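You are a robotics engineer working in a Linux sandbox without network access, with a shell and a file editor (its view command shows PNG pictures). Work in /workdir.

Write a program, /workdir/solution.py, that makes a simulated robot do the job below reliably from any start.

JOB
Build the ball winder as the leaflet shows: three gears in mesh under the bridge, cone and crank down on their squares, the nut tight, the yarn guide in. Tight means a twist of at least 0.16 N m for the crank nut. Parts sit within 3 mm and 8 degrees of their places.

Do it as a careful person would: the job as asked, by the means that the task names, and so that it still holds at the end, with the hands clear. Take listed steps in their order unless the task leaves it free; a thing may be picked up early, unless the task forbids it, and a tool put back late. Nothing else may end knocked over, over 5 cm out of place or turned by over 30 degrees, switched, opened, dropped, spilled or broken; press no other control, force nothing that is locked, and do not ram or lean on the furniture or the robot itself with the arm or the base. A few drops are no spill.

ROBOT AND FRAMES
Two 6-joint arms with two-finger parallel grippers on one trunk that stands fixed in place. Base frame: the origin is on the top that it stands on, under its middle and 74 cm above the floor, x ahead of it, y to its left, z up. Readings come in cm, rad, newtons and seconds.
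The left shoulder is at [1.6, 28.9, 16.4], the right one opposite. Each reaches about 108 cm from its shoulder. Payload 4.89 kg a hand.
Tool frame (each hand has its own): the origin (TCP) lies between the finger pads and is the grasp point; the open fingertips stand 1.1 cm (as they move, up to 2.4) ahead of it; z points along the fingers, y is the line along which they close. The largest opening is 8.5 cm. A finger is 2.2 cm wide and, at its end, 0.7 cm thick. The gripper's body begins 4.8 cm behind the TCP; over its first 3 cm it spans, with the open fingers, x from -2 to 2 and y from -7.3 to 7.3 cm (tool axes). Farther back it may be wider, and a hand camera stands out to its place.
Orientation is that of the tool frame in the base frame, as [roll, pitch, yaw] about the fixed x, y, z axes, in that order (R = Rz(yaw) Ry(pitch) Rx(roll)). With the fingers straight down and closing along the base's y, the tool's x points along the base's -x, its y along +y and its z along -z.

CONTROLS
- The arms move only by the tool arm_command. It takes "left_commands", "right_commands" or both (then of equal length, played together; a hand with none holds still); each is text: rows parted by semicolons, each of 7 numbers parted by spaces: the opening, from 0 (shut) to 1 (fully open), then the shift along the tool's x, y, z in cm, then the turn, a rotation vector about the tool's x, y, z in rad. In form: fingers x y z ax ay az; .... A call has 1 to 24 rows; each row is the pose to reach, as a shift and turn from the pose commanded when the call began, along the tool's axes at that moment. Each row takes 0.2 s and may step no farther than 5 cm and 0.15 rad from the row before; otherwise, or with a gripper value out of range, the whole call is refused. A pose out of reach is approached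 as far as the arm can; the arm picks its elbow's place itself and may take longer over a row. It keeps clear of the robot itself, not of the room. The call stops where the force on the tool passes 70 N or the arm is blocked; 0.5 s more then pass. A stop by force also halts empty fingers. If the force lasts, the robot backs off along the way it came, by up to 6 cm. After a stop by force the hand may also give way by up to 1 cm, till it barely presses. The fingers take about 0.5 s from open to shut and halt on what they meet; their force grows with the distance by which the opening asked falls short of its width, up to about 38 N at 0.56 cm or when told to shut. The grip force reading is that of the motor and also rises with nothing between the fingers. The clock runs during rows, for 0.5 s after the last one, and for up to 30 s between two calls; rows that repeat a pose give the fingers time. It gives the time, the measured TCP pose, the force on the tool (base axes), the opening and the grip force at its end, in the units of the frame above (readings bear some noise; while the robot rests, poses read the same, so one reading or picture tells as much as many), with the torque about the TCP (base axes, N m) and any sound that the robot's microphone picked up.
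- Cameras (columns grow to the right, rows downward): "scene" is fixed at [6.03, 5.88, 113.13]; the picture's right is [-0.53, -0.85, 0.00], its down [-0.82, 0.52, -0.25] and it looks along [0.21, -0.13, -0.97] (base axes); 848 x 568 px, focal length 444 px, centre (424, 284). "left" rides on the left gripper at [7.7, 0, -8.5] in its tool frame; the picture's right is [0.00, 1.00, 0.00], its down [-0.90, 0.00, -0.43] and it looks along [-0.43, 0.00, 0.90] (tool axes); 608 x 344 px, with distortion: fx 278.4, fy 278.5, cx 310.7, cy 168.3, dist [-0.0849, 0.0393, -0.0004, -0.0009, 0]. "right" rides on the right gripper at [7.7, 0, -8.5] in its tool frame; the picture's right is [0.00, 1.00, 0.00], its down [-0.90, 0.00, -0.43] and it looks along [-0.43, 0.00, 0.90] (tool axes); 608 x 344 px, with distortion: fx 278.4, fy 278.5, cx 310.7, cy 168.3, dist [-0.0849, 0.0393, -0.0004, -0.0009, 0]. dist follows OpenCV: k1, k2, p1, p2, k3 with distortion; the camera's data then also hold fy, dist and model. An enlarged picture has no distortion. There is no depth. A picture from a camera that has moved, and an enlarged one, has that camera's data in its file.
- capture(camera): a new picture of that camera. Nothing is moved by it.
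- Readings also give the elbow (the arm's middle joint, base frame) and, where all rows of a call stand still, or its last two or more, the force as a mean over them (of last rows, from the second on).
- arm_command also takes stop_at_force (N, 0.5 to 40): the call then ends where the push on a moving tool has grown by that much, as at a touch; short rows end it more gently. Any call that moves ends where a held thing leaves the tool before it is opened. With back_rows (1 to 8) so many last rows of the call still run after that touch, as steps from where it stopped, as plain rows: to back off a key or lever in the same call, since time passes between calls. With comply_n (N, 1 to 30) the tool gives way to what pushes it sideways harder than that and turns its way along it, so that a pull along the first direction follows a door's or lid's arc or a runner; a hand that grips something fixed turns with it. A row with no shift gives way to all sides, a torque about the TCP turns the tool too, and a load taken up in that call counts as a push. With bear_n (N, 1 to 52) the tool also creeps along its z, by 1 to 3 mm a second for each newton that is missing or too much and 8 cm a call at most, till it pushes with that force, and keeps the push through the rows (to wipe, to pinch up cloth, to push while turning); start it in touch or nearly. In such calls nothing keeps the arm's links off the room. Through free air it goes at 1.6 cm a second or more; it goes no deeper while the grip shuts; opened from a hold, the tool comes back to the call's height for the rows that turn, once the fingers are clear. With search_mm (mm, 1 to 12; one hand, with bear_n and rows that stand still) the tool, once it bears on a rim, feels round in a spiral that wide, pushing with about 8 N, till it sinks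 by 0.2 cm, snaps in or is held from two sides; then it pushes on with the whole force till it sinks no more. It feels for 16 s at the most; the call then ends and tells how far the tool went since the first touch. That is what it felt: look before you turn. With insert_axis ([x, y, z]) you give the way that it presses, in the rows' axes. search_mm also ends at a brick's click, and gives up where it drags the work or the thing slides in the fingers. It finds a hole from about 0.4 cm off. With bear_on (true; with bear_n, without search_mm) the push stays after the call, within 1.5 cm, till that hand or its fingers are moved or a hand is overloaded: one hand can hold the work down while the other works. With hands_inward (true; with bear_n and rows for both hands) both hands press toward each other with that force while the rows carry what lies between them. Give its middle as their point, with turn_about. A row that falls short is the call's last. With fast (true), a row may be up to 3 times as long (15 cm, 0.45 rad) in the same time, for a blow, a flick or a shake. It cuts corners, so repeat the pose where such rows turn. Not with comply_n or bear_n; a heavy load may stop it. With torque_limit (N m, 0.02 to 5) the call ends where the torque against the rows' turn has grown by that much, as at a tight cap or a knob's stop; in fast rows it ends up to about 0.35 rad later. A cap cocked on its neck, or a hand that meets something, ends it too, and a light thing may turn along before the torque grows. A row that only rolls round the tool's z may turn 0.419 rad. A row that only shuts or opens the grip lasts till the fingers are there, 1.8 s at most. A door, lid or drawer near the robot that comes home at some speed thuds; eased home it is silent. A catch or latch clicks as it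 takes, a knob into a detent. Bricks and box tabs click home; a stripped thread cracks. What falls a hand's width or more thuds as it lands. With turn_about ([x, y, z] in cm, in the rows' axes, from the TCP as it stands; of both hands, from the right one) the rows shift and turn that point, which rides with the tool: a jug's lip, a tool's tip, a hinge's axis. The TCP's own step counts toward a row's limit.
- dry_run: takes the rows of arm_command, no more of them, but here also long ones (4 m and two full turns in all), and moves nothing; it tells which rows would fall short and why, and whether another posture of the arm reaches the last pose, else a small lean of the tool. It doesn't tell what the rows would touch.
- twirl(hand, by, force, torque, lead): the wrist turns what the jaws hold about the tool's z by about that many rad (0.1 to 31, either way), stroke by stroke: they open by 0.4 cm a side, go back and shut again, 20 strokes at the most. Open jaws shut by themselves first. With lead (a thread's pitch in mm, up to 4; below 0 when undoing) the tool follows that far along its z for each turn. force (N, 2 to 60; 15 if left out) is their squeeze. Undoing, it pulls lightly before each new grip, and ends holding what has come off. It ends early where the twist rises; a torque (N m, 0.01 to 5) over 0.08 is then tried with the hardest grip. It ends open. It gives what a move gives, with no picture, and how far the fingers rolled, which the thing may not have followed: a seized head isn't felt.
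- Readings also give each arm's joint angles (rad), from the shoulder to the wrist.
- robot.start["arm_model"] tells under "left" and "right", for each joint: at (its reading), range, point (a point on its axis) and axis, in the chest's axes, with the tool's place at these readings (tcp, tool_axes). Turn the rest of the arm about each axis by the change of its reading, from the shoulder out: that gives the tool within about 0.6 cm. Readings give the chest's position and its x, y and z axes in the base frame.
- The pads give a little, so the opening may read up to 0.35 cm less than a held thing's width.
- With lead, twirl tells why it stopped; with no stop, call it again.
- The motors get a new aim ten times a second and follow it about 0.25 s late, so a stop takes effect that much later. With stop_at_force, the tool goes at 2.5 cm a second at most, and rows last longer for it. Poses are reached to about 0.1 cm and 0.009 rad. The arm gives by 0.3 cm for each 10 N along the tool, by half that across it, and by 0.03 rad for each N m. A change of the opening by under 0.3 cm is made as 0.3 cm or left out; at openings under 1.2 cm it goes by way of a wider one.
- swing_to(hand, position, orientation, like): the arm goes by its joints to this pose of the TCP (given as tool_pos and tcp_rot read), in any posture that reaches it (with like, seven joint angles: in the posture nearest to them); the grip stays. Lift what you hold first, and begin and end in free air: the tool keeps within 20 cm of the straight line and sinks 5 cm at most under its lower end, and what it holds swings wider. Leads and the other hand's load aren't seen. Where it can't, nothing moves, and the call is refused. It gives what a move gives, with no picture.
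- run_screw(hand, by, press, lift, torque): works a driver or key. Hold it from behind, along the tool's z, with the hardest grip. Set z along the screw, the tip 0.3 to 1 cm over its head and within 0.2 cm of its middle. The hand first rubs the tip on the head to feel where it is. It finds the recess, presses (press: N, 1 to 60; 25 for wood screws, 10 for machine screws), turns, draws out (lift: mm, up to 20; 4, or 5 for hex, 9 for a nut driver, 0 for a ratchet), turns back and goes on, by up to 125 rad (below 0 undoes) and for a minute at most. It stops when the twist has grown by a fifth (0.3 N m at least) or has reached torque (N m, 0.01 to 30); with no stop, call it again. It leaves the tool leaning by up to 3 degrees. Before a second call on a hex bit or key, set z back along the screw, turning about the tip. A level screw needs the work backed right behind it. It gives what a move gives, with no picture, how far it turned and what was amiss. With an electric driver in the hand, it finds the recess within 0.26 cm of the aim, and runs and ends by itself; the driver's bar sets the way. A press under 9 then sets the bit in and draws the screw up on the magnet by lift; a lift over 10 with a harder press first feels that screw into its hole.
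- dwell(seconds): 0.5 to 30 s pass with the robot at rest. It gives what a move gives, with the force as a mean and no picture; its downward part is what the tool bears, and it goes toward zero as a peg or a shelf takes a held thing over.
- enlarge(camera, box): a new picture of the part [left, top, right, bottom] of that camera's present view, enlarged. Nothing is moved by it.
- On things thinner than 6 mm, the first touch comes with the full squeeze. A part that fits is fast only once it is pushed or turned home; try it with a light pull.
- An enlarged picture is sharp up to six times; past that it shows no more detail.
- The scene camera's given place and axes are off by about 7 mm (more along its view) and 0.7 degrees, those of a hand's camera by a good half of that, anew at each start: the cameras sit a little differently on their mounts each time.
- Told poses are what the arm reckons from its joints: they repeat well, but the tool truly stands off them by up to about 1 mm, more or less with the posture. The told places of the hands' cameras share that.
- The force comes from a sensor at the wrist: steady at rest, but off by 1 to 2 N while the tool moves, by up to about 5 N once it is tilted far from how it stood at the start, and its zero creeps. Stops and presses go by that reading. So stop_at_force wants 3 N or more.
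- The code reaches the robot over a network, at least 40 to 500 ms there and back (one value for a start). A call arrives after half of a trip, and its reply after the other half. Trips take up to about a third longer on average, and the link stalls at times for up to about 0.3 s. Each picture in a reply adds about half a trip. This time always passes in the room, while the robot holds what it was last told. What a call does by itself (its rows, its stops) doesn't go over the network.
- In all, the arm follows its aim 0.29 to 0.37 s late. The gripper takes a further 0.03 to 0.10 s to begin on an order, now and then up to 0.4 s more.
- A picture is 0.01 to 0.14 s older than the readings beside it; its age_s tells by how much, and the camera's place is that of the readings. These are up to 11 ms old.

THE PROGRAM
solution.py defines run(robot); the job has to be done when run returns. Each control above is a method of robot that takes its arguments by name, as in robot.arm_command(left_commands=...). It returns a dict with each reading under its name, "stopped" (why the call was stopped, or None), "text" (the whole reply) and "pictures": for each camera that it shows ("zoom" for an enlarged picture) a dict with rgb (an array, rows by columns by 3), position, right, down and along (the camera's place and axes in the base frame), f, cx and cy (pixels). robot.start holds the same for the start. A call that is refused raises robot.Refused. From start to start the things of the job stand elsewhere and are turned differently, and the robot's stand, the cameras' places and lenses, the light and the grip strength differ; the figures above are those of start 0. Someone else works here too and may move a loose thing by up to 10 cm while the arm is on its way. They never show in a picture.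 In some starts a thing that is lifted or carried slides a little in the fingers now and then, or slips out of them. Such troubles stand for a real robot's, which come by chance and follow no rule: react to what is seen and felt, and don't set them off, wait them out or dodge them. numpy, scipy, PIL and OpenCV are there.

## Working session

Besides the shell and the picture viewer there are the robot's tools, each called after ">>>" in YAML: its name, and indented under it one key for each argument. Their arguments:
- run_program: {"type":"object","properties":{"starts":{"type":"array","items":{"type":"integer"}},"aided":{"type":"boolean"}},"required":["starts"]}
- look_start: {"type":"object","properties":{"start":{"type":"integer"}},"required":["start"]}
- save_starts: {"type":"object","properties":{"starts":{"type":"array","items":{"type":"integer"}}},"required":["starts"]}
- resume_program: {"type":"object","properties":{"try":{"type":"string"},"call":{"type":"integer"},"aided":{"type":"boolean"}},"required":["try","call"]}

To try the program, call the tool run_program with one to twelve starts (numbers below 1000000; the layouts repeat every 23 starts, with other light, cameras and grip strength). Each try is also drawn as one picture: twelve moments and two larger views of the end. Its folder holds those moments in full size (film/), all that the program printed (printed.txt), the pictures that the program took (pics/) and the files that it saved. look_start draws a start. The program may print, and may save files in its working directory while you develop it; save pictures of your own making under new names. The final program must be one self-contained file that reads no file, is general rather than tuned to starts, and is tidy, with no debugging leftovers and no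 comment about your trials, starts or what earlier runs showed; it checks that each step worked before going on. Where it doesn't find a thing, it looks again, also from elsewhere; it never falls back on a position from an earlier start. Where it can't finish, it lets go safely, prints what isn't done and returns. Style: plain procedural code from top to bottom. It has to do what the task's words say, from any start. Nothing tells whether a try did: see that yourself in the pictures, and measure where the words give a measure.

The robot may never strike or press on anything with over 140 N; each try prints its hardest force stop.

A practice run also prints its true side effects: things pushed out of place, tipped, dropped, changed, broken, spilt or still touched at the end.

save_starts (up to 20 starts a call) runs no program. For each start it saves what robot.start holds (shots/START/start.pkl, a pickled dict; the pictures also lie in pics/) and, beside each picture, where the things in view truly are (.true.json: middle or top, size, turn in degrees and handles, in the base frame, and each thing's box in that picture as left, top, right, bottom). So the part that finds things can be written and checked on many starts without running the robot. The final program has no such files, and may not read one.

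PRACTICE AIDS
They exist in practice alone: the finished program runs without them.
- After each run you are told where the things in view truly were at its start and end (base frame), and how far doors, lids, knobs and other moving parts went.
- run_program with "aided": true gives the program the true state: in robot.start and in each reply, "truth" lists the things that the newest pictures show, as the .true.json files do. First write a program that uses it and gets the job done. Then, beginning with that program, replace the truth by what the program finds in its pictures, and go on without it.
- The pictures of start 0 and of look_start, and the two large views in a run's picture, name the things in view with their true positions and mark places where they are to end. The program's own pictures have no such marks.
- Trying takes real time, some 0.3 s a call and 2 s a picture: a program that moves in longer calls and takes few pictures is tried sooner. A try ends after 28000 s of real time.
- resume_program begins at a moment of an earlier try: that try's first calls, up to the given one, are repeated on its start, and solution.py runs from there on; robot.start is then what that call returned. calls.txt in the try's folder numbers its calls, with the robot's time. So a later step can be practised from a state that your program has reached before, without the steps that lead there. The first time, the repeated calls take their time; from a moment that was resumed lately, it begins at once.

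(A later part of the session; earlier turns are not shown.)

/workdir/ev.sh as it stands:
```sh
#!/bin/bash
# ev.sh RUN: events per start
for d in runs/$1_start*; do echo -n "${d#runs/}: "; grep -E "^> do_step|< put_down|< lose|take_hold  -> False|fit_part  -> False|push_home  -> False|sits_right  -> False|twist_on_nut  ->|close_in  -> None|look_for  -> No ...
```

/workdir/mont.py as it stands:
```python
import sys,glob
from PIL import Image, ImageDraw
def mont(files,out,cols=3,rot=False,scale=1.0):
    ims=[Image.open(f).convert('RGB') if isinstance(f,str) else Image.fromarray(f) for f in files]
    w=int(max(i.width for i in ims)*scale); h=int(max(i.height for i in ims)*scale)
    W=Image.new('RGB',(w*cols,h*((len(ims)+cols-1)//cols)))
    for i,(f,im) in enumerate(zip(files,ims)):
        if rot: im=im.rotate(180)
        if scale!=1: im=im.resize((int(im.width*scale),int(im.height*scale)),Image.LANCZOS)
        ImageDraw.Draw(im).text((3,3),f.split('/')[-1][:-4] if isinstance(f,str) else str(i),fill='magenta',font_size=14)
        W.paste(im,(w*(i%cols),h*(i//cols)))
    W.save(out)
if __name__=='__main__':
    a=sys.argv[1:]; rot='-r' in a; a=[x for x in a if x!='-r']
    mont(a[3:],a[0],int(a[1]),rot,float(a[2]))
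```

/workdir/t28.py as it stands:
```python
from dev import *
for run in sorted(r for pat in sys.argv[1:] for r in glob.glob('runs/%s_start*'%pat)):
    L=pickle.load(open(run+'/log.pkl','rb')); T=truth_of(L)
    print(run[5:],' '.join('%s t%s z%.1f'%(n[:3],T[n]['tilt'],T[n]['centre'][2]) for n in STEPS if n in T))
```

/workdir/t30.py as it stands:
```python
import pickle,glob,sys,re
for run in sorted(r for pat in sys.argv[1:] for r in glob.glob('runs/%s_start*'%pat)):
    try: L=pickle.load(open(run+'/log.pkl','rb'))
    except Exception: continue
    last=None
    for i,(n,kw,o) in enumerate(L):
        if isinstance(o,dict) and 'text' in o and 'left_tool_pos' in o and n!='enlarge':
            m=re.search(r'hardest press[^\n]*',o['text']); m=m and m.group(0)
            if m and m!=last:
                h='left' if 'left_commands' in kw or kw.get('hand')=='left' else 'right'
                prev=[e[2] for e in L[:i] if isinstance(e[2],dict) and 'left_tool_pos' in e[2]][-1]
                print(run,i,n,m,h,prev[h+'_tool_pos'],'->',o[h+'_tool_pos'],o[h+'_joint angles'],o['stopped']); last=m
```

```bash
cd /workdir; ./ev.sh 030; python3 t30.py 030; python3 t28.py 030; grep -n "do_step  *nut" -A200 runs/030_start83/notes.txt | cut -c1-220 | head -120
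```

```text
030_start81: [la] LOSE FIT! [cr] CI! pd [nu] pd 0.29 [gu] 
030_start82: [nu] pd srch 0.03 0.33 [gu] 
030_start83: [nu] TH! TH! TH! sv sv sv LF! 
030_start84: [nu] pd 0.26 [gu] 
030_start85: [nu] 0.03 0.34 [gu] 
030_start86: [nu] pd 0.31 [gu] 
030_start87: [nu] 0.05 0.39 [gu] 
030_start88: [cr] pd [nu] pd srch 0.02 0.39 [gu] 
030_start89: [cr] pd [nu] pd srch 0.02 0.42 [gu] 
030_start90: [la] LOSE FIT! [id] TH! [cr] pd [nu] pd 0.01 0.30 [gu] LOSE FIT! pd pd pd pd pd srch SIT! 
030_start81 lar t0 z4.7 idl t0 z3.5 sma t0 z4.7 bri t0 z5.4 cra t3 z8.0 nut t0 z8.1 con t0 z9.9 gui t0 z7.7
030_start82 lar t0 z4.7 idl t0 z3.5 sma t0 z4.7 bri t0 z5.4 cra t3 z8.0 nut t0 z8.1 con t0 z9.9 gui t0 z7.7
030_start83 lar t0 z4.7 idl t0 z3.5 sma t0 z4.7 bri t0 z5.4 cra t4 z8.0 nut t90 z1.4 con t0 z4.9 gui t0 z6.5
030_start84 lar t0 z4.7 idl t0 z3.5 sma t0 z4.7 bri t0 z5.4 cra t3 z8.0 nut t0 z8.1 con t0 z9.9 gui t0 z7.7
030_start85 lar t0 z4.7 idl t0 z3.5 sma t0 z4.7 bri t0 z5.4 cra t3 z8.0 nut t0 z8.1 con t0 z9.9 gui t0 z7.7
030_start86 lar t0 z4.7 idl t0 z3.5 sma t0 z4.7 bri t0 z5.4 cra t3 z8.0 nut t0 z8.1 con t0 z9.9 gui t0 z7.7
030_start87 lar t0 z4.7 idl t0 z3.5 sma t0 z4.7 bri t0 z5.4 cra t3 z8.0 nut t0 z8.1 con t0 z9.9 gui t0 z7.7
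030_start88 lar t0 z4.7 idl t0 z3.5 sma t0 z4.7 bri t0 z5.4 cra t3 z8.0 nut t0 z8.1 con t0 z9.9 gui t0 z7.7
030_start89 lar t0 z4.7 idl t0 z3.5 sma t0 z4.7 bri t0 z5.4 cra t3 z8.0 nut t0 z8.1 con t0 z9.9 gui t0 z7.7
030_start90 lar t0 z4.7 idl t0 z3.5 sma t0 z4.7 bri t0 z5.4 cra t3 z8.0 nut t0 z8.1 con t0 z9.9 gui t0 z7.7
165:> do_step  nut #183 t=304
166-  > look_for  nut #183 t=304
167-    > confirm  nut (18.55 -42.50 0.00 h11.2 t0.0) #183 t=304
168-      = locate  nut [pic41] (18.55 -42.50 0.00 h11.2 t0.0) -> [0.63 (18.69 -41.26 1.52 h177.8 t90.1)]  
169-      = locate  nut [pic41 pic42] (18.69 -41.26 1.52 h177.8 t90.1) -> [0.52 (18.76 -41.27 1.43 h177.9 t90.1)]  (3s)
170-    < confirm  -> [pic41 pic42]  (6s)
171-  < look_for  -> [pic41 pic42]  (6s)
172-  > close_in  nut [pic41 pic42] #191 t=320
173-    refined nut [pic43] 0.56 (18.77 -41.37 1.46 h177.8 t90.1) by [ 0.02 -0.1   0.04] [ 0.01 -0.34  0.24]
174-    refined nut [pic41 pic42 pic43] 0.39 (18.69 -41.27 1.27 h177.6 t90.3) by [-0.08  0.1  -0.2 ] [ 0.16  0.14 -0.44]
175-  < close_in  -> plan[right direct=False cost=30.3 w=4.4/6.6 G=(0.86 2.25 1.52 h-62.8 t69.4)]  (11s)
176-  = is_seated  nut 1.00 -> False off [ -1.92 -49.74  -6.59  89.66   0.07   0.  ] 
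177-  > take_hold  nut plan[right direct=False cost=30.3 w=4.4/6.6 G=(0.86 2.25 1.52 h-62.8 t69.4)] #195 t=337
178-    #197 t=343 arm_command {'stop_at_force': 8} [19.57, -42.92, 3.69] F [1.7, -2.1, -0.9] M [0.34, 0.27, 0.0] w 4.47 |  []
179-  < take_hold  -> False  
180-  > look_for  nut #200 t=348
181-    > confirm  nut (18.77 -41.37 1.46 h177.8 t90.1) #200 t=348
182-      = locate  nut [pic44] (18.77 -41.37 1.46 h177.8 t90.1) -> [0.63 (18.78 -41.41 1.51 h126.1 t90.5)]  
183-      = locate  nut [pic44 pic45] (18.78 -41.41 1.51 h126.1 t90.5) -> [0.57 (18.83 -41.41 1.44 h81.1 t90.7)]  
184-    < confirm  -> [pic44 pic45]  (6s)
185-  < look_for  -> [pic44 pic45]  (6s)
186-  > close_in  nut [pic44 pic45] #208 t=358
187-    dry: right hand would fall short: row 12 (row 12: the arm would meet the robot's body; short by 2.6 cm and 0.0 rad; no clear posture reaches the last pose 
188-    dry: right hand would fall short: row 14 (row 14: the arm would meet the robot's body; short by 2.6 cm and 0.0 rad; no clear posture reaches the last pose 
189-    dry: right hand would fall short: row 15 (row 15: the arm would meet the robot's body; short by 2.6 cm and 0.0 rad; no clear posture reaches the last pose 
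190-    dry: right hand would fall short: row 17 (row 17: the arm would meet the robot's body; short by 2.6 cm and 0.0 rad; no clear posture reaches the last pose 
191-    dry: right hand would fall short: row 18 (row 18: the arm would meet the robot's body; short by 2.6 cm and 0.0 rad; no clear posture reaches the last pose 
192-    dry: right hand would fall short: row 20 (row 20: the arm would meet the robot's body; short by 2.6 cm and 0.0 rad; no clear posture reaches the last pose 
193-    refined nut [pic46] 0.60 (18.83 -41.49 1.49 h81.1 t90.2) by [-0.   -0.07  0.06] [-0.39  0.3  -0.07]
194-    refined nut [pic44 pic45 pic46] 0.48 (18.77 -41.42 1.31 h81.1 t90.9) by [-0.06  0.06 -0.19] [ 0.59 -0.28 -0.03]
195-  < close_in  -> plan[right direct=False cost=33.5 w=3.7/5.9 G=(2.46 -0.00 0.93 h68.1 t89.5)]  (14s)
196-  = is_seated  nut 1.00 -> False off [-32.2  -38.1   -6.56  34.54 -82.83   0.  ] 
197-  > take_hold  nut plan[right direct=False cost=33.5 w=3.7/5.9 G=(2.46 -0.00 0.93 h68.1 t89.5)] #218 t=381
198-    #220 t=386 arm_command {'stop_at_force': 8} [19.69, -43.11, 4.39] F [1.6, -1.7, -0.6] M [0.28, 0.24, 0.03] w 3.72 |  []
199-  < take_hold  -> False  
200-  > look_for  nut #222 t=389
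201-    > confirm  nut (18.83 -41.49 1.49 h81.1 t90.2) #222 t=389
202-      = locate  nut [pic47] (18.83 -41.49 1.49 h81.1 t90.2) -> [0.60 (18.80 -41.43 1.53 h126.1 t90.1)]  
203-      = locate  nut [pic47 pic48] (18.80 -41.43 1.53 h126.1 t90.1) -> [0.56 (18.82 -41.41 1.45 h126.3 t90.8)]  
204-    < confirm  -> [pic47 pic48]  (5s)
205-  < look_for  -> [pic47 pic48]  (5s)
206-  > close_in  nut [pic47 pic48] #230 t=399
207-    refined nut [pic49] 0.54 (18.87 -41.53 1.45 h-8.6 t89.8) by [ 0.05 -0.12  0.02] [-0.97  0.35  0.17]
208-    refined nut [pic47 pic48 pic49] 0.44 (18.80 -41.45 1.39 h-10.1 t89.3) by [-0.09  0.09 -0.05] [-0.21  0.55 -1.15]
209-  < close_in  -> plan[right direct=False cost=33.9 w=3.7/5.9 G=(1.74 1.74 0.93 h-66.8 t89.4)]  (11s)
210-  = is_seated  nut 1.00 -> False off [  3.75 -49.79  -6.61  82.48 -34.28   0.  ] 
211-  > take_hold  nut plan[right direct=False cost=33.9 w=3.7/5.9 G=(1.74 1.74 0.93 h-66.8 t89.4)] #235 t=423
212-    #237 t=427 arm_command {'stop_at_force': 8} [19.61, -43.12, 4.23] F [1.9, -1.8, -0.8] M [0.3, 0.29, 0.03] w 3.72 |  []
213-  < take_hold  -> False  
214-  > look_for  nut #239 t=430
215-    > confirm  nut (18.87 -41.53 1.45 h-8.6 t89.8) #239 t=430
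216-    < confirm  -> None  
217-    > search_near  nut (18.87 -41.53 1.45 h-8.6 t89.8) #239 t=430
218-      = locate  nut [pic50] (18.87 -41.53 1.45 h-8.6 t89.8) 13.00 -> [0.59 (18.59 -41.50 1.42 h-8.8 t89.5)]  (4s)
219-      > confirm  nut (18.59 -41.50 1.42 h-8.8 t89.5) #243 t=442
220-      < confirm  -> None  
221-    < search_near  -> None  (12s)
222-    = sightings  nut [pic51 pic52] -> [[0.00 (13.45 42.20 0.90 h0.0 t0.0)] [0.00 (35.80 8.70 0.90 h11.2 t0.0)] [0.00 (32.45 -2.80 0.90 h11.2 t0.0)] [0.00 (19.90 -17.40 0.90 h0.0 t0.0)]]  
223-    > confirm  nut (35.80 8.70 0.90 h11.2 t0.0) #255 t=467
224-      = locate  nut [pic53] (35.80 8.70 0.90 h11.2 t0.0) -> [0.00 (35.80 8.70 0.90 h11.2 t0.0)]  
225-    < confirm  -> None  
226-    > confirm  nut (13.45 42.20 0.90 h0.0 t0.0) #259 t=474
227-    < confirm  -> None  
228-    > confirm  nut (32.45 -2.80 0.90 h11.2 t0.0) #259 t=474
229-      = locate  nut [pic54] (32.45 -2.80 0.90 h11.2 t0.0) -> [0.00 (32.45 -2.80 0.90 h11.2 t0.0)]  
230-    < confirm  -> None  (4s)
231-    > search_near  nut (35.80 8.70 0.90 h11.2 t0.0) #265 t=488
232-      = locate  nut [pic55] (35.80 8.70 0.90 h11.2 t0.0) 13.00 -> [0.00 (35.80 8.70 0.90 h11.2 t0.0)]  (12s)
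233-      = locate  nut [pic56] (35.80 8.70 0.90 h11.2 t0.0) 13.00 -> [0.00 (35.80 8.70 0.90 h11.2 t0.0)]  (11s)
234-    < search_near  -> None  (24s)
235-    = sightings  nut [pic57 pic58] -> [[0.01 (13.80 30.15 0.90 h0.0 t0.0)] [0.01 (12.40 37.30 0.90 h0.0 t0.0)] [0.00 (35.80 8.70 0.90 h0.0 t0.0)] [0.00 (54.00 61.60 0.00 h11.2 t0.0)]]  
236-    > confirm  nut (13.80 30.15 0.90 h0.0 t0.0) #283 t=532
237-      = locate  nut [pic59] (13.80 30.15 0.90 h0.0 t0.0) -> [0.00 (13.80 30.15 0.90 h0.0 t0.0)]  
238-    < confirm  -> None  
239-    > confirm  nut (12.40 37.30 0.90 h0.0 t0.0) #287 t=539
240-      = locate  nut [pic60] (12.40 37.30 0.90 h0.0 t0.0) -> [0.00 (12.40 37.30 0.90 h0.0 t0.0)]  
241-    < confirm  -> None  
242-    > confirm  nut (35.80 8.70 0.90 h0.0 t0.0) #291 t=545
243-      = locate  nut [pic61] (35.80 8.70 0.90 h0.0 t0.0) -> [0.00 (35.80 8.70 0.90 h0.0 t0.0)]  
244-    < confirm  -> None  
245-    > search_near  nut (12.40 37.30 0.90 h0.0 t0.0) #295 t=552
246-      = locate  nut [pic62] (12.40 37.30 0.90 h0.0 t0.0) 13.00 -> [0.00 (12.40 37.30 0.90 h0.0 t0.0)]  (4s)
247-      = locate  nut [pic63] (12.40 37.30 0.90 h0.0 t0.0) 13.00 -> [0.00 (12.40 37.30 0.90 h0.0 t0.0)]  (3s)
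248-    < search_near  -> None  (9s)
249-    = sightings  nut [pic64 pic65] -> [[0.01 (13.50 43.85 0.00 h11.2 t0.0)] [0.00 (5.95 0.05 0.00 h11.2 t0.0)] [0.00 (9.40 31.40 0.00 h0.0 t0.0)] [0.00 (47.80 27.30 0.90 h11.2 t0.0)]]  
250-    > confirm  nut (13.50 43.85 0.00 h11.2 t0.0) #313 t=584
251-      = locate  nut [pic66] (13.50 43.85 0.00 h11.2 t0.0) -> [0.00 (13.50 43.85 0.00 h11.2 t0.0)]  
252-    < confirm  -> None  
253-    > confirm  nut (5.95 0.05 0.00 h11.2 t0.0) #317 t=591
254-      = locate  nut [pic67] (5.95 0.05 0.00 h11.2 t0.0) -> [0.00 (5.95 0.05 0.00 h11.2 t0.0)]  
255-    < confirm  -> None  
256-    > confirm  nut (9.40 31.40 0.00 h0.0 t0.0) #321 t=601
257-      = locate  nut [pic68] (9.40 31.40 0.00 h0.0 t0.0) -> [0.00 (9.40 31.40 0.00 h0.0 t0.0)]  
258-    < confirm  -> None  (6s)
259-    > search_near  nut (9.40 31.40 0.00 h0.0 t0.0) #325 t=613
260-      = locate  nut [pic69] (9.40 31.40 0.00 h0.0 t0.0) 13.00 -> [0.00 (9.40 31.40 0.00 h0.0 t0.0)]  (3s)
261-      = locate  nut [pic70] (9.40 31.40 0.00 h0.0 t0.0) 13.00 -> [0.00 (9.40 31.40 0.00 h0.0 t0.0)]  (4s)
262-    < search_near  -> None  (8s)
263-  < look_for  -> None  (87s)
264-< do_step  -> False  (141s)
```

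View /workdir/runs/030_start83/film.png

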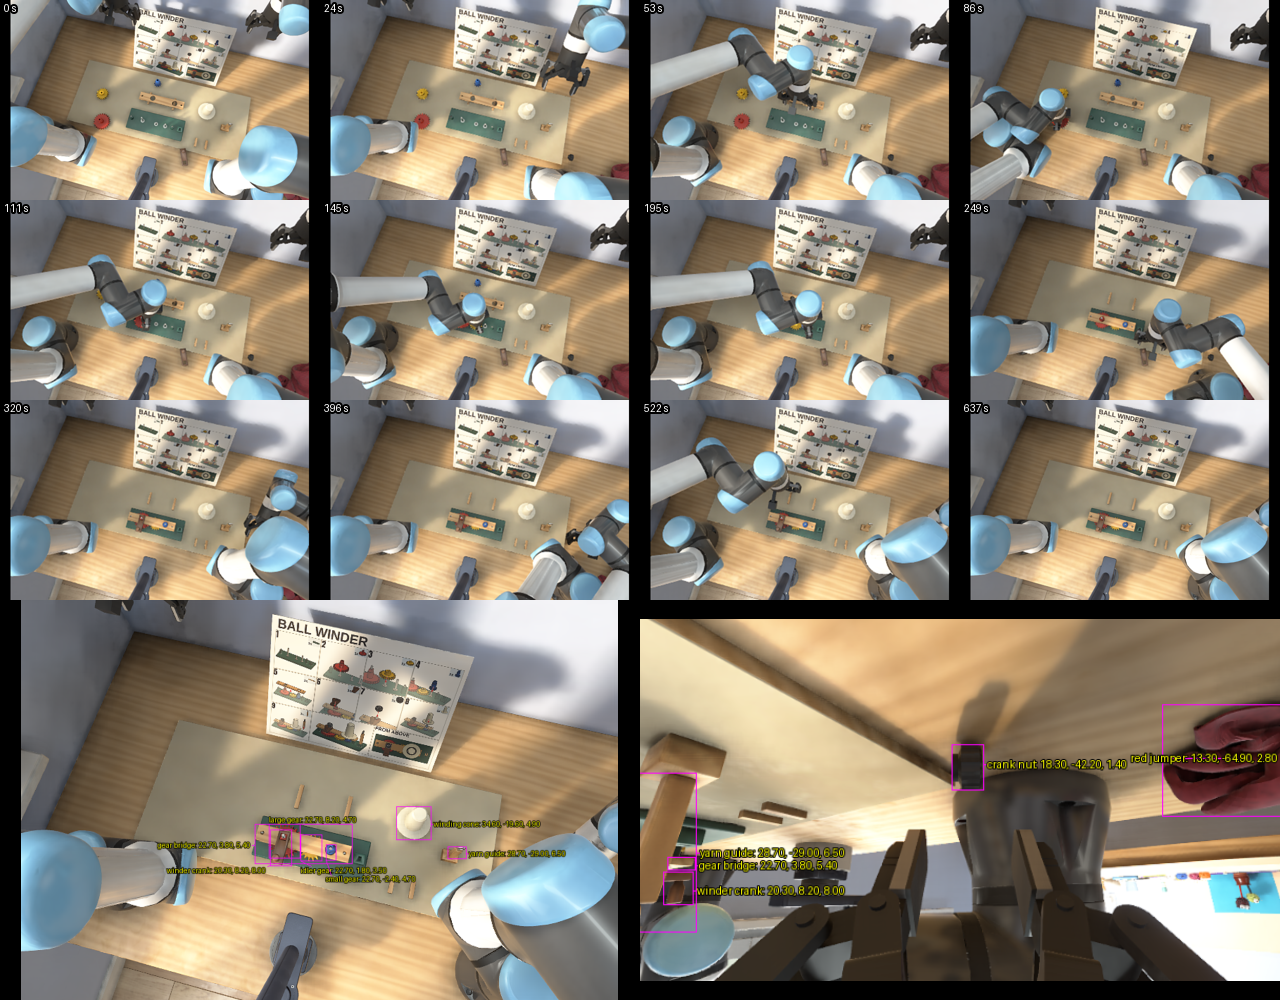

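```bash
cd /workdir && cat t29.py; python3 t29.py runs/030_start83 190 256 | cut -c1-330
```

```text
from dev import *
L=pickle.load(open(sys.argv[1]+'/log.pkl','rb')); a,b=int(sys.argv[2]),int(sys.argv[3])
for i,(n,kw,o) in enumerate(L):
    if a<=i<=b and n!='dry_run' and n!='enlarge' and isinstance(o,dict):
        h='left' if 'left_commands' in kw else 'right'
        print(i,n[:5],len(kw.get(h+'_commands','').split(';')),{k:v for k,v in kw.items() if 'commands' not in k},'t%.1f'%o['time'],o[h+'_tool_pos'],'w',o[h+'_width'],'g',o[h+'_grasp_force'],'F',o[h+'_ft_force'],(o['stopped'] or '')[:110])
190 dwell 1 {'seconds': 0.5} t319.5 [27.49, -42.26, 6.82] w 8.48 g 0.2 F [1.9, -1.9, -0.7] 
193 arm_c 5 {} t336.0 [23.42, -45.3, 8.31] w 6.68 g 0.1 F [1.5, -1.8, -1.3] 
194 dwell 1 {'seconds': 0.5} t337.2 [23.42, -45.3, 8.31] w 6.68 g 0.1 F [1.4, -1.7, -1.4] 
196 arm_c 1 {} t339.5 [22.57, -44.78, 7.29] w 4.47 g 0.0 F [1.9, -1.7, -0.8] 
197 arm_c 11 {'stop_at_force': 8} t342.7 [19.57, -42.92, 3.69] w 4.47 g 0.0 F [1.7, -2.1, -0.9] 
198 arm_c 1 {} t344.5 [19.56, -42.91, 3.71] w 1.91 g 33.8 F [1.7, -1.6, -0.6] 
199 arm_c 1 {} t345.8 [19.56, -42.91, 3.71] w 4.43 g 0.0 F [1.6, -1.8, -0.8] 
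200 arm_c 5 {} t347.7 [23.42, -45.3, 8.33] w 4.43 g 0.0 F [1.4, -1.2, -1.0] 
202 arm_c 7 {} t350.8 [23.72, -42.32, 10.49] w 8.53 g 0.0 F [1.0, -1.0, -0.6] 
203 dwell 1 {'seconds': 0.5} t352.0 [23.72, -42.32, 10.49] w 8.53 g 0.1 F [1.1, -1.1, -0.5] 
206 arm_c 5 {} t357.1 [27.19, -42.23, 6.74] w 8.53 g 0.0 F [2.0, -1.8, -0.7] 
207 dwell 1 {'seconds': 0.5} t358.4 [27.17, -42.25, 6.78] w 8.53 g 0.1 F [1.9, -2.0, -0.7] 
216 arm_c 5 {} t379.3 [23.06, -45.13, 8.36] w 5.92 g 0.0 F [1.4, -1.6, -1.0] 
217 dwell 1 {'seconds': 0.5} t380.6 [23.05, -45.13, 8.36] w 5.92 g 0.1 F [1.6, -1.6, -1.1] 
219 arm_c 1 {} t382.8 [22.16, -44.59, 7.3] w 3.72 g 0.1 F [2.2, -1.5, -0.7] 
220 arm_c 10 {'stop_at_force': 8} t385.6 [19.69, -43.11, 4.39] w 3.72 g 0.0 F [1.6, -1.7, -0.6] 
221 arm_c 1 {} t386.7 [19.69, -43.11, 4.39] w 3.72 g 0.0 F [1.8, -1.7, -0.8] 
222 arm_c 5 {} t388.6 [23.56, -45.41, 8.93] w 3.72 g 0.1 F [1.3, -1.2, -1.0] 
224 arm_c 7 {} t391.6 [23.36, -42.34, 10.49] w 8.53 g 0.1 F [1.1, -0.4, -0.5] 
225 dwell 1 {'seconds': 0.5} t392.9 [23.37, -42.34, 10.5] w 8.53 g 0.0 F [1.0, -0.6, -0.5] 
228 arm_c 5 {} t397.4 [27.18, -42.25, 6.86] w 8.53 g 0.1 F [1.4, -1.7, -0.6] 
229 dwell 1 {'seconds': 0.5} t398.7 [27.17, -42.25, 6.85] w 8.53 g 0.0 F [1.7, -1.8, -0.5] 
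232 arm_c 24 {} t418.9 [23.91, -44.72, 10.02] w 5.92 g 0.0 F [2.0, -1.1, -1.2] 
233 arm_c 8 {} t421.4 [23.07, -45.16, 8.3] w 5.92 g 0.0 F [1.6, -1.7, -1.0] 
234 dwell 1 {'seconds': 0.5} t422.7 [23.07, -45.15, 8.31] w 5.92 g 0.1 F [1.5, -1.6, -1.3] 
236 arm_c 1 {} t424.3 [22.23, -44.55, 7.25] w 3.72 g 0.1 F [1.7, -1.7, -0.4] 
237 arm_c 10 {'stop_at_force': 8} t427.2 [19.61, -43.12, 4.23] w 3.72 g 0.1 F [1.9, -1.8, -0.8] 
238 arm_c 1 {} t428.3 [19.61, -43.12, 4.23] w 3.72 g 0.1 F [1.9, -1.5, -1.0] 
239 arm_c 5 {} t430.3 [23.56, -45.36, 8.85] w 3.72 g 0.0 F [1.6, -1.0, -1.1] 
241 arm_c 20 {} t440.7 [31.5, -34.61, 18.69] w 8.48 g 0.0 F [-1.3, -1.7, -0.6] 
242 dwell 1 {'seconds': 0.5} t442.0 [23.58, -45.37, 8.86] w 3.72 g 0.0 F [1.2, -1.2, -1.4] 
245 arm_c 21 {} t452.2 [47.96, 35.1, 41.94] w 8.48 g 0.1 F [-0.2, -0.2, -0.4] 
247 arm_c 4 {} t459.2 [40.34, 24.02, 34.51] w 8.48 g 0.1 F [-0.1, -0.8, 0.5] 
248 dwell 1 {'seconds': 0.5} t460.4 [23.58, -45.37, 8.86] w 3.72 g 0.1 F [1.2, -1.2, -1.4] 
251 arm_c 5 {} t463.2 [35.48, 23.94, 32.66] w 8.48 g 0.0 F [-0.5, -0.9, -0.2] 
252 dwell 1 {'seconds': 0.5} t464.5 [23.58, -45.37, 8.86] w 3.72 g 0.0 F [1.1, -1.1, -1.4] 
255 arm_c 6 {} t467.4 [48.0, 35.0, 41.96] w 8.48 g 0.1 F [0.2, 0.3, -0.4] 
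```

```bash
cd /workdir && grep -n "do_step  *guide" -A400 runs/030_start90/notes.txt | grep -v "refined\|dry:" | cut -c1-200 | head -190
```

```text
322:> do_step  guide #363 t=755
323-  > look_for  guide #363 t=755
324-    > confirm  guide (28.75 -29.06 1.30 h90.0 t0.0) #363 t=755
325-      = locate  guide [pic70] (28.75 -29.06 1.30 h90.0 t0.0) -> [0.54 (28.63 -29.23 0.90 h91.1 t0.6)]  
326-    < confirm  -> [pic70]  
327-  < look_for  -> [pic70]  
328-  > close_in  guide [pic70] #367 t=759
330-    = locate  guide [pic71] (28.63 -29.23 0.90 h91.1 t0.6) -> [0.43 (28.82 -29.19 1.17 h90.1 t1.2)]  
332-  < close_in  -> plan[right direct=True cost=1.7 w=3.0/5.2 G=(0.00 -0.00 8.65 h180.0 t0.0)]  (4s)
333-  = is_seated  guide -> False off [ -6.1   19.94  -1.35   0.97   0.92 -89.49] 
334-  > take_hold  guide plan[right direct=True cost=1.7 w=3.0/5.2 G=(0.00 -0.00 8.65 h180.0 t0.0)] #371 t=767
335-    #373 t=774 arm_command {'stop_at_force': 8} [28.79, -28.99, 9.88] F [-0.1, 0.6, 0.4] M [-0.11, 0.01, -0.02] w 3.05 |  []
336-  < take_hold  -> True  
337-  > lift  guide plan[right direct=True cost=1.7 w=3.0/5.2 G=(0.00 -0.00 8.65 h180.0 t0.0)] #374 t=776
338-  < lift  -> True  
339-  > fit_part  guide plan[right direct=True cost=1.7 w=3.0/5.2 G=(0.00 -0.00 8.65 h180.0 t0.0)] #375 t=778
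340-    #377 t=781 arm_command {} [22.85, -9.39, 13.79] F [0.2, -0.2, 0.3] M [0.02, 0.05, -0.02] w 0.0 | row 13 (right hand): the held thing left the tool; the commanded pose is no []
341-    > lose  right #377 t=781
342-    < lose  -> False  
343-  < fit_part  -> False  
344-  > look_for  guide #379 t=784
345-    > search_near  guide (24.01 -13.23 0.90 h179.1 t0.1) #379 t=784
346-      = locate  guide [pic72] (24.01 -13.23 0.90 h179.1 t0.1) 13.00 -> [0.53 (28.52 -15.16 6.01 h77.5 t64.4)]  (32s)
347-      > confirm  guide (28.52 -15.16 6.01 h77.5 t64.4) #383 t=787
348-        = locate  guide [pic73] (28.52 -15.16 6.01 h77.5 t64.4) -> [0.51 (28.96 -15.68 1.92 h163.8 t92.7)]  (7s)
349-        = locate  guide [pic73 pic74] (28.96 -15.68 1.92 h163.8 t92.7) -> [0.44 (28.86 -15.67 1.68 h162.2 t91.1)]  (3s)
350-      < confirm  -> [pic73 pic74]  (10s)
351-    < search_near  -> [pic73 pic74]  (42s)
352-  < look_for  -> [pic73 pic74]  (42s)
353-  > close_in  guide [pic73 pic74] #391 t=829
358-  < close_in  -> plan[right direct=False cost=16.2 w=2.3/5.4 G=(0.01 -2.51 5.46 h90.4 t89.1)]  
359-  = is_seated  guide -> False off [  6.3   -6.33  -1.04 -91.14  16.67 -14.33] 
360-  > take_hold  guide plan[right direct=False cost=16.2 w=2.3/5.4 G=(0.01 -2.51 5.46 h90.4 t89.1)] #399 t=844
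361-    #401 t=848 arm_command {'stop_at_force': 8} [30.95, -10.36, 3.79] F [0.7, 0.0, 0.2] M [-0.02, 0.13, -0.01] w 2.28 |  []
362-  < take_hold  -> True  
363-  > lift  guide plan[right direct=False cost=16.2 w=2.3/5.4 G=(0.01 -2.51 5.46 h90.4 t89.1)] #402 t=850
364-  < lift  -> True  
365-  > put_down  guide plan[right direct=False cost=16.2 w=2.3/5.4 G=(0.01 -2.51 5.46 h90.4 t89.1)] #403 t=852
370-    #408 t=859 arm_command {'stop_at_force': 5} [37.7, -18.88, 3.83] F [-0.1, 0.2, -0.2] M [-0.04, 0.0, -0.01] w 1.39 | row 14 (right hand): the force on the tool changed by as much as was asked; 
371-  < put_down  -> None  
372-  > look_for  guide #410 t=862
373-    > confirm  guide (37.73 -24.32 0.75 h-1.1 t84.9) #410 t=862
374-      = locate  guide [pic78] (37.73 -24.32 0.75 h-1.1 t84.9) -> [0.57 (37.65 -24.46 1.77 h-178.9 t91.7)]  
375-      = locate  guide [pic78 pic79] (37.65 -24.46 1.77 h-178.9 t91.7) -> [0.49 (37.61 -24.56 1.92 h-176.6 t92.6)]  (3s)
376-    < confirm  -> [pic78 pic79]  (7s)
377-  < look_for  -> [pic78 pic79]  (7s)
378-  > close_in  guide [pic78 pic79] #418 t=871
383-  < close_in  -> plan[right direct=False cost=14.6 w=3.2/5.4 G=(0.07 -2.29 5.52 h92.3 t90.5)]  
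384-  = is_seated  guide -> False off [ 14.95 -15.23  -0.95 -91.29   0.29  -0.92] 
385-  > take_hold  guide plan[right direct=False cost=14.6 w=3.2/5.4 G=(0.07 -2.29 5.52 h92.3 t90.5)] #426 t=885
386-    #428 t=890 arm_command {'stop_at_force': 8} [37.75, -18.86, 3.73] F [-0.2, 0.1, -0.1] M [-0.03, 0.0, -0.01] w 3.24 |  []
387-  < take_hold  -> True  
388-  > lift  guide plan[right direct=False cost=14.6 w=3.2/5.4 G=(0.07 -2.29 5.52 h92.3 t90.5)] #429 t=891
389-  < lift  -> True  
390-  > put_down  guide plan[right direct=False cost=14.6 w=3.2/5.4 G=(0.07 -2.29 5.52 h92.3 t90.5)] #430 t=892
392-    #435 t=898 arm_command {'stop_at_force': 5} [37.78, -18.79, 3.85] F [0.3, -0.5, 0.6] M [0.05, 0.08, -0.01] w 1.39 | row 12 (right hand): the force on the tool changed by as much as was asked; 
393-  < put_down  -> None  
394-  > look_for  guide #437 t=901
395-    > confirm  guide (37.81 -24.26 1.30 h-1.3 t87.9) #437 t=901
396-      = locate  guide [pic83] (37.81 -24.26 1.30 h-1.3 t87.9) -> [0.52 (37.80 -24.34 1.67 h-178.9 t91.1)]  
397-      = locate  guide [pic83 pic84] (37.80 -24.34 1.67 h-178.9 t91.1) -> [0.50 (37.73 -24.37 1.92 h-178.8 t92.8)]  (3s)
398-    < confirm  -> [pic83 pic84]  (6s)
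399-  < look_for  -> [pic83 pic84]  (6s)
400-  > close_in  guide [pic83 pic84] #445 t=909
405-  < close_in  -> plan[right direct=False cost=15.4 w=3.2/5.4 G=(0.03 -2.32 5.52 h-89.2 t90.4)]  
406-  = is_seated  guide -> False off [ 15.09 -15.29  -1.33 -90.09  -2.47  -2.54] 
407-  > take_hold  guide plan[right direct=False cost=15.4 w=3.2/5.4 G=(0.03 -2.32 5.52 h-89.2 t90.4)] #454 t=928
408-    #456 t=932 arm_command {'stop_at_force': 8} [37.66, -18.97, 3.5] F [-0.1, 0.5, 0.3] M [-0.1, 0.01, 0.01] w 3.19 |  []
409-  < take_hold  -> True  
410-  > lift  guide plan[right direct=False cost=15.4 w=3.2/5.4 G=(0.03 -2.32 5.52 h-89.2 t90.4)] #457 t=934
411-  < lift  -> True  
412-  > put_down  guide plan[right direct=False cost=15.4 w=3.2/5.4 G=(0.03 -2.32 5.52 h-89.2 t90.4)] #458 t=935
417-    #463 t=941 arm_command {'stop_at_force': 5} [37.69, -18.86, 3.47] F [0.0, 0.1, 0.5] M [-0.05, 0.0, 0.01] w 1.39 | row 11 (right hand): the force on the tool changed by as much as was asked; []
418-  < put_down  -> None  
419-  > look_for  guide #465 t=944
420-    > confirm  guide (37.79 -24.28 2.34 h-178.7 t95.0) #465 t=944
421-      = locate  guide [pic88] (37.79 -24.28 2.34 h-178.7 t95.0) -> [0.58 (37.85 -24.14 2.07 h155.0 t92.6)]  
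422-      = locate  guide [pic88 pic89] (37.85 -24.14 2.07 h155.0 t92.6) -> [0.38 (37.75 -24.14 1.62 h-14.4 t89.8)]  
423-    < confirm  -> [pic88 pic89]  (5s)
424-  < look_for  -> [pic88 pic89]  (5s)
425-  > close_in  guide [pic88 pic89] #473 t=952
430-  < close_in  -> plan[right direct=False cost=18.2 w=3.2/5.4 G=(0.04 -2.62 6.22 h91.1 t59.0)]  
431-  = is_seated  guide -> False off [ 15.01 -14.99  -1.32 -87.94  -1.83  -2.02] 
432-  > take_hold  guide plan[right direct=False cost=18.2 w=3.2/5.4 G=(0.04 -2.62 6.22 h91.1 t59.0)] #481 t=966
433-    #483 t=971 arm_command {'stop_at_force': 8} [37.65, -18.06, 3.96] F [-0.1, 0.5, -0.3] M [-0.11, -0.01, -0.04] w 3.19 |  []
434-  < take_hold  -> True  
435-  > lift  guide plan[right direct=False cost=18.2 w=3.2/5.4 G=(0.04 -2.62 6.22 h91.1 t59.0)] #484 t=972
436-  < lift  -> True  
437-  > put_down  guide plan[right direct=False cost=18.2 w=3.2/5.4 G=(0.04 -2.62 6.22 h91.1 t59.0)] #485 t=974
439-    #490 t=980 arm_command {'stop_at_force': 5} [37.72, -18.1, 3.98] F [0.4, 0.7, 0.6] M [-0.08, 0.0, -0.06] w 1.39 | row 13 (right hand): the force on the tool changed by as much as was asked; []
440-  < put_down  -> None  
441-  > look_for  guide #492 t=982
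442-    > confirm  guide (37.73 -24.25 1.17 h-0.9 t88.7) #492 t=982
443-      = locate  guide [pic93] (37.73 -24.25 1.17 h-0.9 t88.7) -> [0.55 (37.69 -24.25 1.48 h-4.3 t87.7)]  
444-      = locate  guide [pic93 pic94] (37.69 -24.25 1.48 h-4.3 t87.7) -> [0.45 (37.61 -24.24 1.74 h-176.8 t91.3)]  
445-    < confirm  -> [pic93 pic94]  (6s)
446-  < look_for  -> [pic93 pic94]  (6s)
447-  > close_in  guide [pic93 pic94] #500 t=991
452-  < close_in  -> plan[right direct=False cost=17.5 w=3.2/5.4 G=(0.21 -2.63 5.65 h95.6 t93.2)]  
453-  = is_seated  guide -> False off [ 15.06 -14.81  -1.96 -85.72  -3.31  -4.34] 
454-  > take_hold  guide plan[right direct=False cost=17.5 w=3.2/5.4 G=(0.21 -2.63 5.65 h95.6 t93.2)] #508 t=1002
455-    #510 t=1007 arm_command {'stop_at_force': 8} [37.82, -18.6, 3.61] F [0.1, 0.6, 0.9] M [-0.1, 0.03, -0.02] w 3.19 |  []
456-  < take_hold  -> True  
457-  > lift  guide plan[right direct=False cost=17.5 w=3.2/5.4 G=(0.21 -2.63 5.65 h95.6 t93.2)] #511 t=1008
458-  < lift  -> True  
459-  > put_down  guide plan[right direct=False cost=17.5 w=3.2/5.4 G=(0.21 -2.63 5.65 h95.6 t93.2)] #512 t=1010
461-    #517 t=1015 arm_command {'stop_at_force': 5} [37.7, -18.72, 3.6] F [0.4, 0.7, 1.6] M [-0.08, 0.04, 0.0] w 1.39 | row 12 (right hand): the force on the tool changed by as much as was asked; []
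462-  < put_down  -> None  
463-  > look_for  guide #519 t=1018
464-    > confirm  guide (37.73 -24.26 1.32 h-174.3 t90.0) #519 t=1018
465-      = locate  guide [pic98] (37.73 -24.26 1.32 h-174.3 t90.0) -> [0.52 (37.65 -24.37 1.78 h-177.8 t91.7)]  
466-      = locate  guide [pic98 pic99] (37.65 -24.37 1.78 h-177.8 t91.7) -> [0.51 (37.58 -24.47 1.96 h-177.2 t92.9)]  
467-    < confirm  -> [pic98 pic99]  (5s)
468-  < look_for  -> [pic98 pic99]  (5s)
469-  > close_in  guide [pic98 pic99] #527 t=1027
472-  < close_in  -> plan[right direct=True cost=13.5 w=3.2/5.4 G=(-0.00 -1.67 7.62 h90.0 t30.0)]  
473-  = is_seated  guide -> False off [ 14.92 -15.32  -0.7  -92.49  -2.77  -3.47] 
474-  > take_hold  guide plan[right direct=True cost=13.5 w=3.2/5.4 G=(-0.00 -1.67 7.62 h90.0 t30.0)] #531 t=1035
475-    #533 t=1040 arm_command {'stop_at_force': 8} [37.57, -16.83, 3.12] F [0.8, 0.2, -0.9] M [-0.17, -0.04, -0.22] w 3.24 |  []
476-  < take_hold  -> True  
477-  > lift  guide plan[right direct=True cost=13.5 w=3.2/5.4 G=(-0.00 -1.67 7.62 h90.0 t30.0)] #534 t=1042
478-  < lift  -> True  
479-  > fit_part  guide plan[right direct=True cost=13.5 w=3.2/5.4 G=(-0.00 -1.67 7.62 h90.0 t30.0)] #535 t=1043
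480-    = follow_base  [pic101] -> True (22.75 1.95 -0.02 h0.2 t0.0) sup 0.70 
482-    > push_home  right guide (22.79 -9.28 2.52 h0.2 t0.0) #540 t=1050
483-      #542 t=1054 arm_command {'comply_n': 2, 'stop_at_force': 18} [22.81, -10.69, 11.33] F [-0.7, 0.5, 1.7] M [-0.09, -0.1, -0.07] w 1.39 | row 11 (right hand): the force on the tool changed by a
484-      #543 t=1071 arm_command {'bear_n': 25, 'search_mm': 3, 'insert_axis': [0.4899, 0.0014, 0.8718]} [22.88, -10.8, 8.9] F [-1.9, -1.7, 18.1] M [0.37, -0.23, -0.14] w 1.39 |  ['the right tool wen
485-      #544 t=1073 arm_command {'comply_n': 2, 'stop_at_force': 18} [22.84, -10.81, 8.7] F [-1.4, -0.9, 19.4] M [0.26, -0.23, -0.14] w 1.39 |  []
486-    < push_home  -> True  
487-  < fit_part  -> True  
488-  > sits_right  right guide #546 t=1076
489-    = follow_base  [pic103] -> True (22.80 1.90 -0.02 h0.1 t0.0) sup 0.77 
491-  < sits_right  -> False  
492-  > look_for  guide #550 t=1078
493-    > confirm  guide (22.83 -9.52 1.23 h0.1 t0.7) #550 t=1078
494-      = locate  guide [pic105] (22.83 -9.52 1.23 h0.1 t0.7) -> [0.65 (22.82 -9.20 2.61 h0.9 t1.7)]  
495-    < confirm  -> [pic105]  
496-  < look_for  -> [pic105]  
497-  > close_in  guide [pic105] #554 t=1081
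499-    = locate  guide [pic106] (22.82 -9.20 2.61 h0.9 t1.7) -> [0.54 (22.82 -9.16 2.44 h1.0 t0.5)]  
501-  < close_in  -> plan[right direct=True cost=1.1 w=3.0/5.2 G=(-0.00 0.00 8.65 h0.0 t0.0)]  
502-  = is_seated  guide -> True off [-0.01  0.17 -0.08  0.07 -0.49  0.89] 
503-< do_step  -> True  (91s)
```

```bash
cd /workdir && sed -n '353,358p;378,383p;400,405p;425,430p;447,452p;469,472p' runs/030_start90/notes.txt | cut -c1-260; cat dev.py; cat t26.py
```

```text
  > close_in  guide [pic73 pic74] #391 t=829
    refined guide [pic75] 0.50 (28.81 -15.95 1.23 h160.7 t90.9) by [-0.09 -0.27 -0.44] [0.84 1.86 0.45]
    refined guide [pic73 pic74 pic75] 0.39 (28.92 -15.81 1.44 h-23.0 t89.9) by [0.11 0.14 0.3 ] [-0.   -3.03 -0.03]
    refined guide [pic76] 0.52 (29.01 -15.58 1.48 h159.3 t92.8) by [0.19 0.37 0.09] [-1.26  1.97 -0.03]
    refined guide [pic74 pic75 pic76] 0.41 (28.94 -15.67 1.53 h160.2 t91.2) by [-0.03 -0.09  0.19] [ 1.06 -1.84 -0.4 ]
  < close_in  -> plan[right direct=False cost=16.2 w=2.3/5.4 G=(0.01 -2.51 5.46 h90.4 t89.1)]  
  > close_in  guide [pic78 pic79] #418 t=871
    refined guide [pic80] 0.56 (37.64 -24.65 1.31 h-2.7 t89.5) by [-0.01 -0.08 -0.33] [3.13 1.96 0.44]
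    refined guide [pic78 pic79 pic80] 0.43 (37.67 -24.61 1.41 h-1.2 t89.6) by [0.03 0.04 0.1 ] [-0.09  1.38  0.08]
    refined guide [pic81] 0.56 (37.70 -24.38 1.00 h-2.8 t88.7) by [ 0.08  0.27 -0.23] [ 0.83  0.06 -0.18]
    refined guide [pic79 pic80 pic81] 0.43 (37.67 -24.47 1.57 h179.7 t91.8) by [-0.01 -0.1   0.29] [-3.05  1.85 -0.2 ]
  < close_in  -> plan[right direct=False cost=14.6 w=3.2/5.4 G=(0.07 -2.29 5.52 h92.3 t90.5)]  
  > close_in  guide [pic83 pic84] #445 t=909
    refined guide [pic85] 0.55 (37.73 -24.48 1.29 h-0.8 t89.6) by [-0.03 -0.11 -0.34] [3.2  0.73 0.38]
    refined guide [pic83 pic84 pic85] 0.40 (37.79 -24.42 1.50 h-2.1 t89.6) by [0.06 0.06 0.21] [ 0.03 -1.26 -0.06]
    refined guide [pic86] 0.53 (37.81 -24.54 1.20 h-176.8 t90.6) by [ 0.08 -0.05 -0.18] [-1.   -2.38 -0.05]
    refined guide [pic84 pic85 pic86] 0.43 (37.81 -24.43 1.36 h-4.4 t88.8) by [-0.01  0.11  0.32] [ 1.76 -1.29  0.08]
  < close_in  -> plan[right direct=False cost=15.4 w=3.2/5.4 G=(0.03 -2.32 5.52 h-89.2 t90.4)]  
  > close_in  guide [pic88 pic89] #473 t=952
    refined guide [pic90] 0.53 (37.78 -24.23 1.00 h-1.9 t87.6) by [-0.03 -0.09 -0.43] [ 2.17 11.87  0.87]
    refined guide [pic88 pic89 pic90] 0.44 (37.74 -24.24 1.15 h-1.2 t89.0) by [-0.01 -0.01  0.01] [-1.44  0.97 -0.26]
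    refined guide [pic91] 0.53 (37.69 -24.21 1.09 h-1.1 t89.7) by [-0.04  0.03 -0.13] [-0.71  0.29 -0.17]
    refined guide [pic89 pic90 pic91] 0.44 (37.72 -24.24 1.20 h-2.5 t88.4) by [ 0.01 -0.03  0.24] [ 1.33 -1.64  0.17]
  < close_in  -> plan[right direct=False cost=18.2 w=3.2/5.4 G=(0.04 -2.62 6.22 h91.1 t59.0)]  
  > close_in  guide [pic93 pic94] #500 t=991
    refined guide [pic95] 0.54 (37.76 -24.06 0.71 h-5.9 t86.8) by [ 0.09  0.17 -0.62] [ 4.51 -1.38  0.65]
    refined guide [pic93 pic94 pic95] 0.46 (37.70 -24.21 1.53 h-178.5 t90.8) by [-0.03 -0.15  0.46] [-3.98  3.35 -0.34]
    refined guide [pic96] 0.58 (37.77 -24.05 0.57 h-5.4 t86.2) by [ 0.02  0.01 -0.08] [ 0.62  0.64 -0.11]
    refined guide [pic94 pic95 pic96] 0.48 (37.75 -24.21 1.41 h-176.5 t90.3) by [-0.02 -0.15  0.48] [-4.06  0.92  0.02]
  < close_in  -> plan[right direct=False cost=17.5 w=3.2/5.4 G=(0.21 -2.63 5.65 h95.6 t93.2)]  
  > close_in  guide [pic98 pic99] #527 t=1027
    refined guide [pic100] 0.41 (37.53 -24.64 2.45 h-177.1 t99.0) by [-0.01 -0.24 -0.07] [-6.11 -0.35 -0.31]
    refined guide [pic98 pic99 pic100] 0.37 (37.63 -24.57 1.82 h-176.6 t93.0) by [ 0.04  0.14 -0.07] [6.05 0.02 0.62]
  < close_in  -> plan[right direct=True cost=13.5 w=3.2/5.4 G=(-0.00 -1.67 7.62 h90.0 t30.0)]  
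import pickle,glob,time,sys,json,os
for f in sorted(glob.glob('/workdir/src/*.py')): exec(compile(open(f).read(),f,'exec'))
from mont import mont
np.set_printoptions(suppress=True,linewidth=170,precision=3)
def draw(s,items,scale=1,others=(),rot=True):
    im=cv2.resize(s['rgb'],None,fx=scale,fy=scale,interpolation=cv2.INTER_CUBIC)
    for name,T in items:
        p,t,w=visible_edges(SHAPES[name],T,s,others)
        if not len(p): continue
        for u,v in (project(s,apply(T,p))+0.5)*scale-0.5:
            cv2.circle(im,(int(u*16),int(v*16)),10,(0,255,0) if name not in('base','board') else (255,0,255),-1,cv2.LINE_AA,4)
    return im[::-1,::-1].copy() if rot else im
NAMES={"winder project board":'board',"winder base":'base',"gear bridge":'bridge',"large gear":'large',"idler gear":'idler',"small gear":'small',"winding cone":'cone',"winder crank":'crank',"crank nut":'nut',"yarn guide":'guide'}
def truth_of(L,upto=None):
    T={}
    for n,kw,o in L[:upto]:
        if isinstance(o,dict) and o.get('truth'):
            t=o['truth']; t=t['things'] if isinstance(t,dict) else t
            for x in t:
                if x['name'] in NAMES: T[NAMES[x['name']]]=x
    return T
class _NoRobot:
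    class Refused(Exception): pass
    def dry_run(s,**k): return dict(text="every row is in reach")
def load(run,pic,first=None):
    """cell at that picture, and all shots"""
    L=pickle.load(open(run+'/log.pkl','rb')); PP=pickle.load(open(run+'/shots.pkl','rb')); P=PP[pic]
    start=L[0][2]
    zs=[o['pictures']['zoom'] for n,kw,o in L if n=='enlarge']
    shots=[]
    for p,z in zip(PP,zs):
        s=dict(p['shot']); s['rgb']=z['rgb']; shots.append(s)
    k=[i for i,e in enumerate(L) if e[0]=='enlarge'][pic]
    now=[o for nm,kw,o in L[:k+1] if isinstance(o,dict) and 'left_tool_pos' in o][-1]
    width={h:now[h+'_width'] for h in HANDS}
    r=_NoRobot(); r.start=start
    cell=dict(robot=r,now=now,moved=False,lost=False,at=P['at'],held=P['held'],done=P['done'],mount=P['mount'],width=width,arm={h:read_arm(start,h) for h in HANDS},**P.get('extra',{}))
    cell["aim"], cell["furniture"] = {hand: tool_pose(cell, hand) for hand in HANDS}, furniture(cell)
    cell["parked"] = {hand: balls_of(arm, joints_for(arm, parking(hand))) for hand, arm in cell["arm"].items()}; cell["tried"]=[]
    class Lazy(list):
        def __getitem__(s,i):
            x=list.__getitem__(s,i)
            if isinstance(x,dict) and 'lab' not in x: x['lab']=cv2.GaussianBlur(cv2.cvtColor(x["rgb"].astype(np.float32)/255,cv2.COLOR_RGB2Lab),(0,0),0.8)
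            return x
    return cell,Lazy(shots),L,PP
from scipy.spatial import cKDTree
def fit_dims(build,dims,free,T,shots,cams=None,fitcam=False,reaches=(10,6,4,3),fixpose=(),per_shot=False,verbose=True):
    """joint fit of named dims, pose and (optionally) a shared camera correction"""
    dims=dict(dims); D=np.eye(4) if cams is None else cams
    for reach in reaches:
      for it in range(2):
        shape=build(dims); A=[];B=[]
        var=[build({**dims,k:dims[k]+0.004}) for k in free]
        centre=apply(T,shape['middle'])
        for si,s in enumerate(shots):
            s['pose']=s['told']@D@s.get('own',np.eye(4))
            e=visible_edges(shape,T,s)
            if len(e[0])<5: continue
            P=apply(T,e[0]); across,off,clear=match_edges(s,P,e[1]@T[:3,:3].T,reach)
            w=np.sqrt(e[2]*clear/(1+(off/(0.35*reach))**2))
            rows,b=edge_equations(s,T,e,reach,centre)
            rc,_=edge_equations(s,T,e,reach,s['pose'][:3,3]); Rc=s['pose'][:3,:3]
            rc=-np.c_[rc[:,:3]@Rc,rc[:,3:]@Rc]
            uv=project(s,P); Jd=np.zeros((len(P),len(free)))
            for j,v in enumerate(var):
                d,i=cKDTree(np.c_[v['point'],0.05*np.abs(v['tangent'])]).query(np.c_[e[0],0.05*np.abs(e[1])])
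                dp=v['point'][i]-e[0]; dp-=e[1]*(dp*e[1]).sum(1,keepdims=True); dp[np.linalg.norm(dp,axis=1)>0.012]=0
                Jd[:,j]=((project(s,apply(T,e[0]+dp))-uv)*across).sum(1)/0.004*w
            own=np.zeros((len(P),6*len(shots))); 
            if per_shot: own[:,6*si:6*si+6]=rc
            A.append(np.c_[rows,rc*fitcam,Jd,own]); B.append(b)
        A=np.vstack(A);B=np.concatenate(B); n=A.shape[1]
        for k in fixpose: A[:,k]=0
        pri=np.zeros((6*len(shots),n)); pb=np.zeros(6*len(shots)); wv=np.array([40]*3+[1200]*3)*1.0
        for si,s in enumerate(shots):
            pri[6*si:6*si+6,12+len(free)+6*si:12+len(free)+6*si+6]=np.diag(wv); pb[6*si:6*si+6]=-wv*to_vector(s.get('own',np.eye(4)))
        x=np.linalg.lstsq(np.vstack([A,pri,np.eye(n)*6]),np.r_[B,pb*per_shot,np.zeros(n)],rcond=None)[0]
        T=moved(T,x[:6],centre); D=D@from_vector(x[6:12])
        for j,k in enumerate(free): dims[k]+=x[12+j]
        if per_shot:
            for si,s in enumerate(shots): s['own']=s.get('own',np.eye(4))@from_vector(x[12+len(free)+6*si:][:6])
      if verbose: print(reach,'rms',np.sqrt((B**2).mean()).round(3),'sup',round(edge_support(build(dims),T,shots),3))
    for s in shots: s['pose']=s['told']@D@s.get('own',np.eye(4))
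    return dims,T,D
import os; os.environ['OMP_NUM_THREADS']='1'; os.environ['OPENBLAS_NUM_THREADS']='1'
from dev import *
from dev import _NoRobot
from multiprocessing import Pool
cv2.setNumThreads(1)
cases=pickle.load(open('bench.pkl','rb')); R=pickle.load(open('bench_out.pkl','rb'))
seen=set(); todo=[]
for i,sup,d,dt,_,T in R:
    c=cases[i]; key=(c['run'],c['name'],tuple(np.round(c['truth']['centre'])))
    if d<0.7 and abs(dt)<8 and key not in seen and (len(sys.argv)<2 or c['name'] in sys.argv or str(i) in sys.argv): seen.add(key); todo.append((i,T))
def one(a):
    i,T=a; c=cases[i]; name=c['name']; cell=dict(c['cell'],robot=_NoRobot()); cell['at']=dict(cell['at'],**{name:T}); t=time.time(); out=[]
    for k in range(4):
        p=next(plans_for(cell,name),None)
        if p is None: out.append('NONE'); break
        tool=cell['at'][name]@p['pose']
        out.append('%s%s c%.0f l%.0f'%(p['hand'][0],' DIRECT' if p['direct'] else '',p['cost'],180-tilt_of(tool)))
        if p['direct']: break
        U=next(places_for(cell,p['hand'],name,p,rests(cell,name,p,free_spot(cell,p['hand'],name))))[1]
        out.append('->t%.0f'%tilt_of(U))
        if tilt_of(U)<50 and name!='guide': U=resting(cell,name,U[:3,3],spin(heading(U)))
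        elif name=='guide': 
            z=unit(U[:3,2]*(1,1,0)); U=resting(cell,name,apply(U,SHAPES[name]['middle']),pose(axes=np.c_[np.cross(UP,z),UP,z]))
        else: U=shift(0,0,-0.25)@U
        cell['at'][name]=U
    return '#%d %s %s (%.0f %.0f %.1f) t%.0f: %s  %.0fs'%(i,c['run'][5:],name,*c['truth']['centre'],tilt_of(T),' '.join(out),time.time()-t)
with Pool(2) as p:
    for r in p.imap(one,todo): print(r,flush=True)
```

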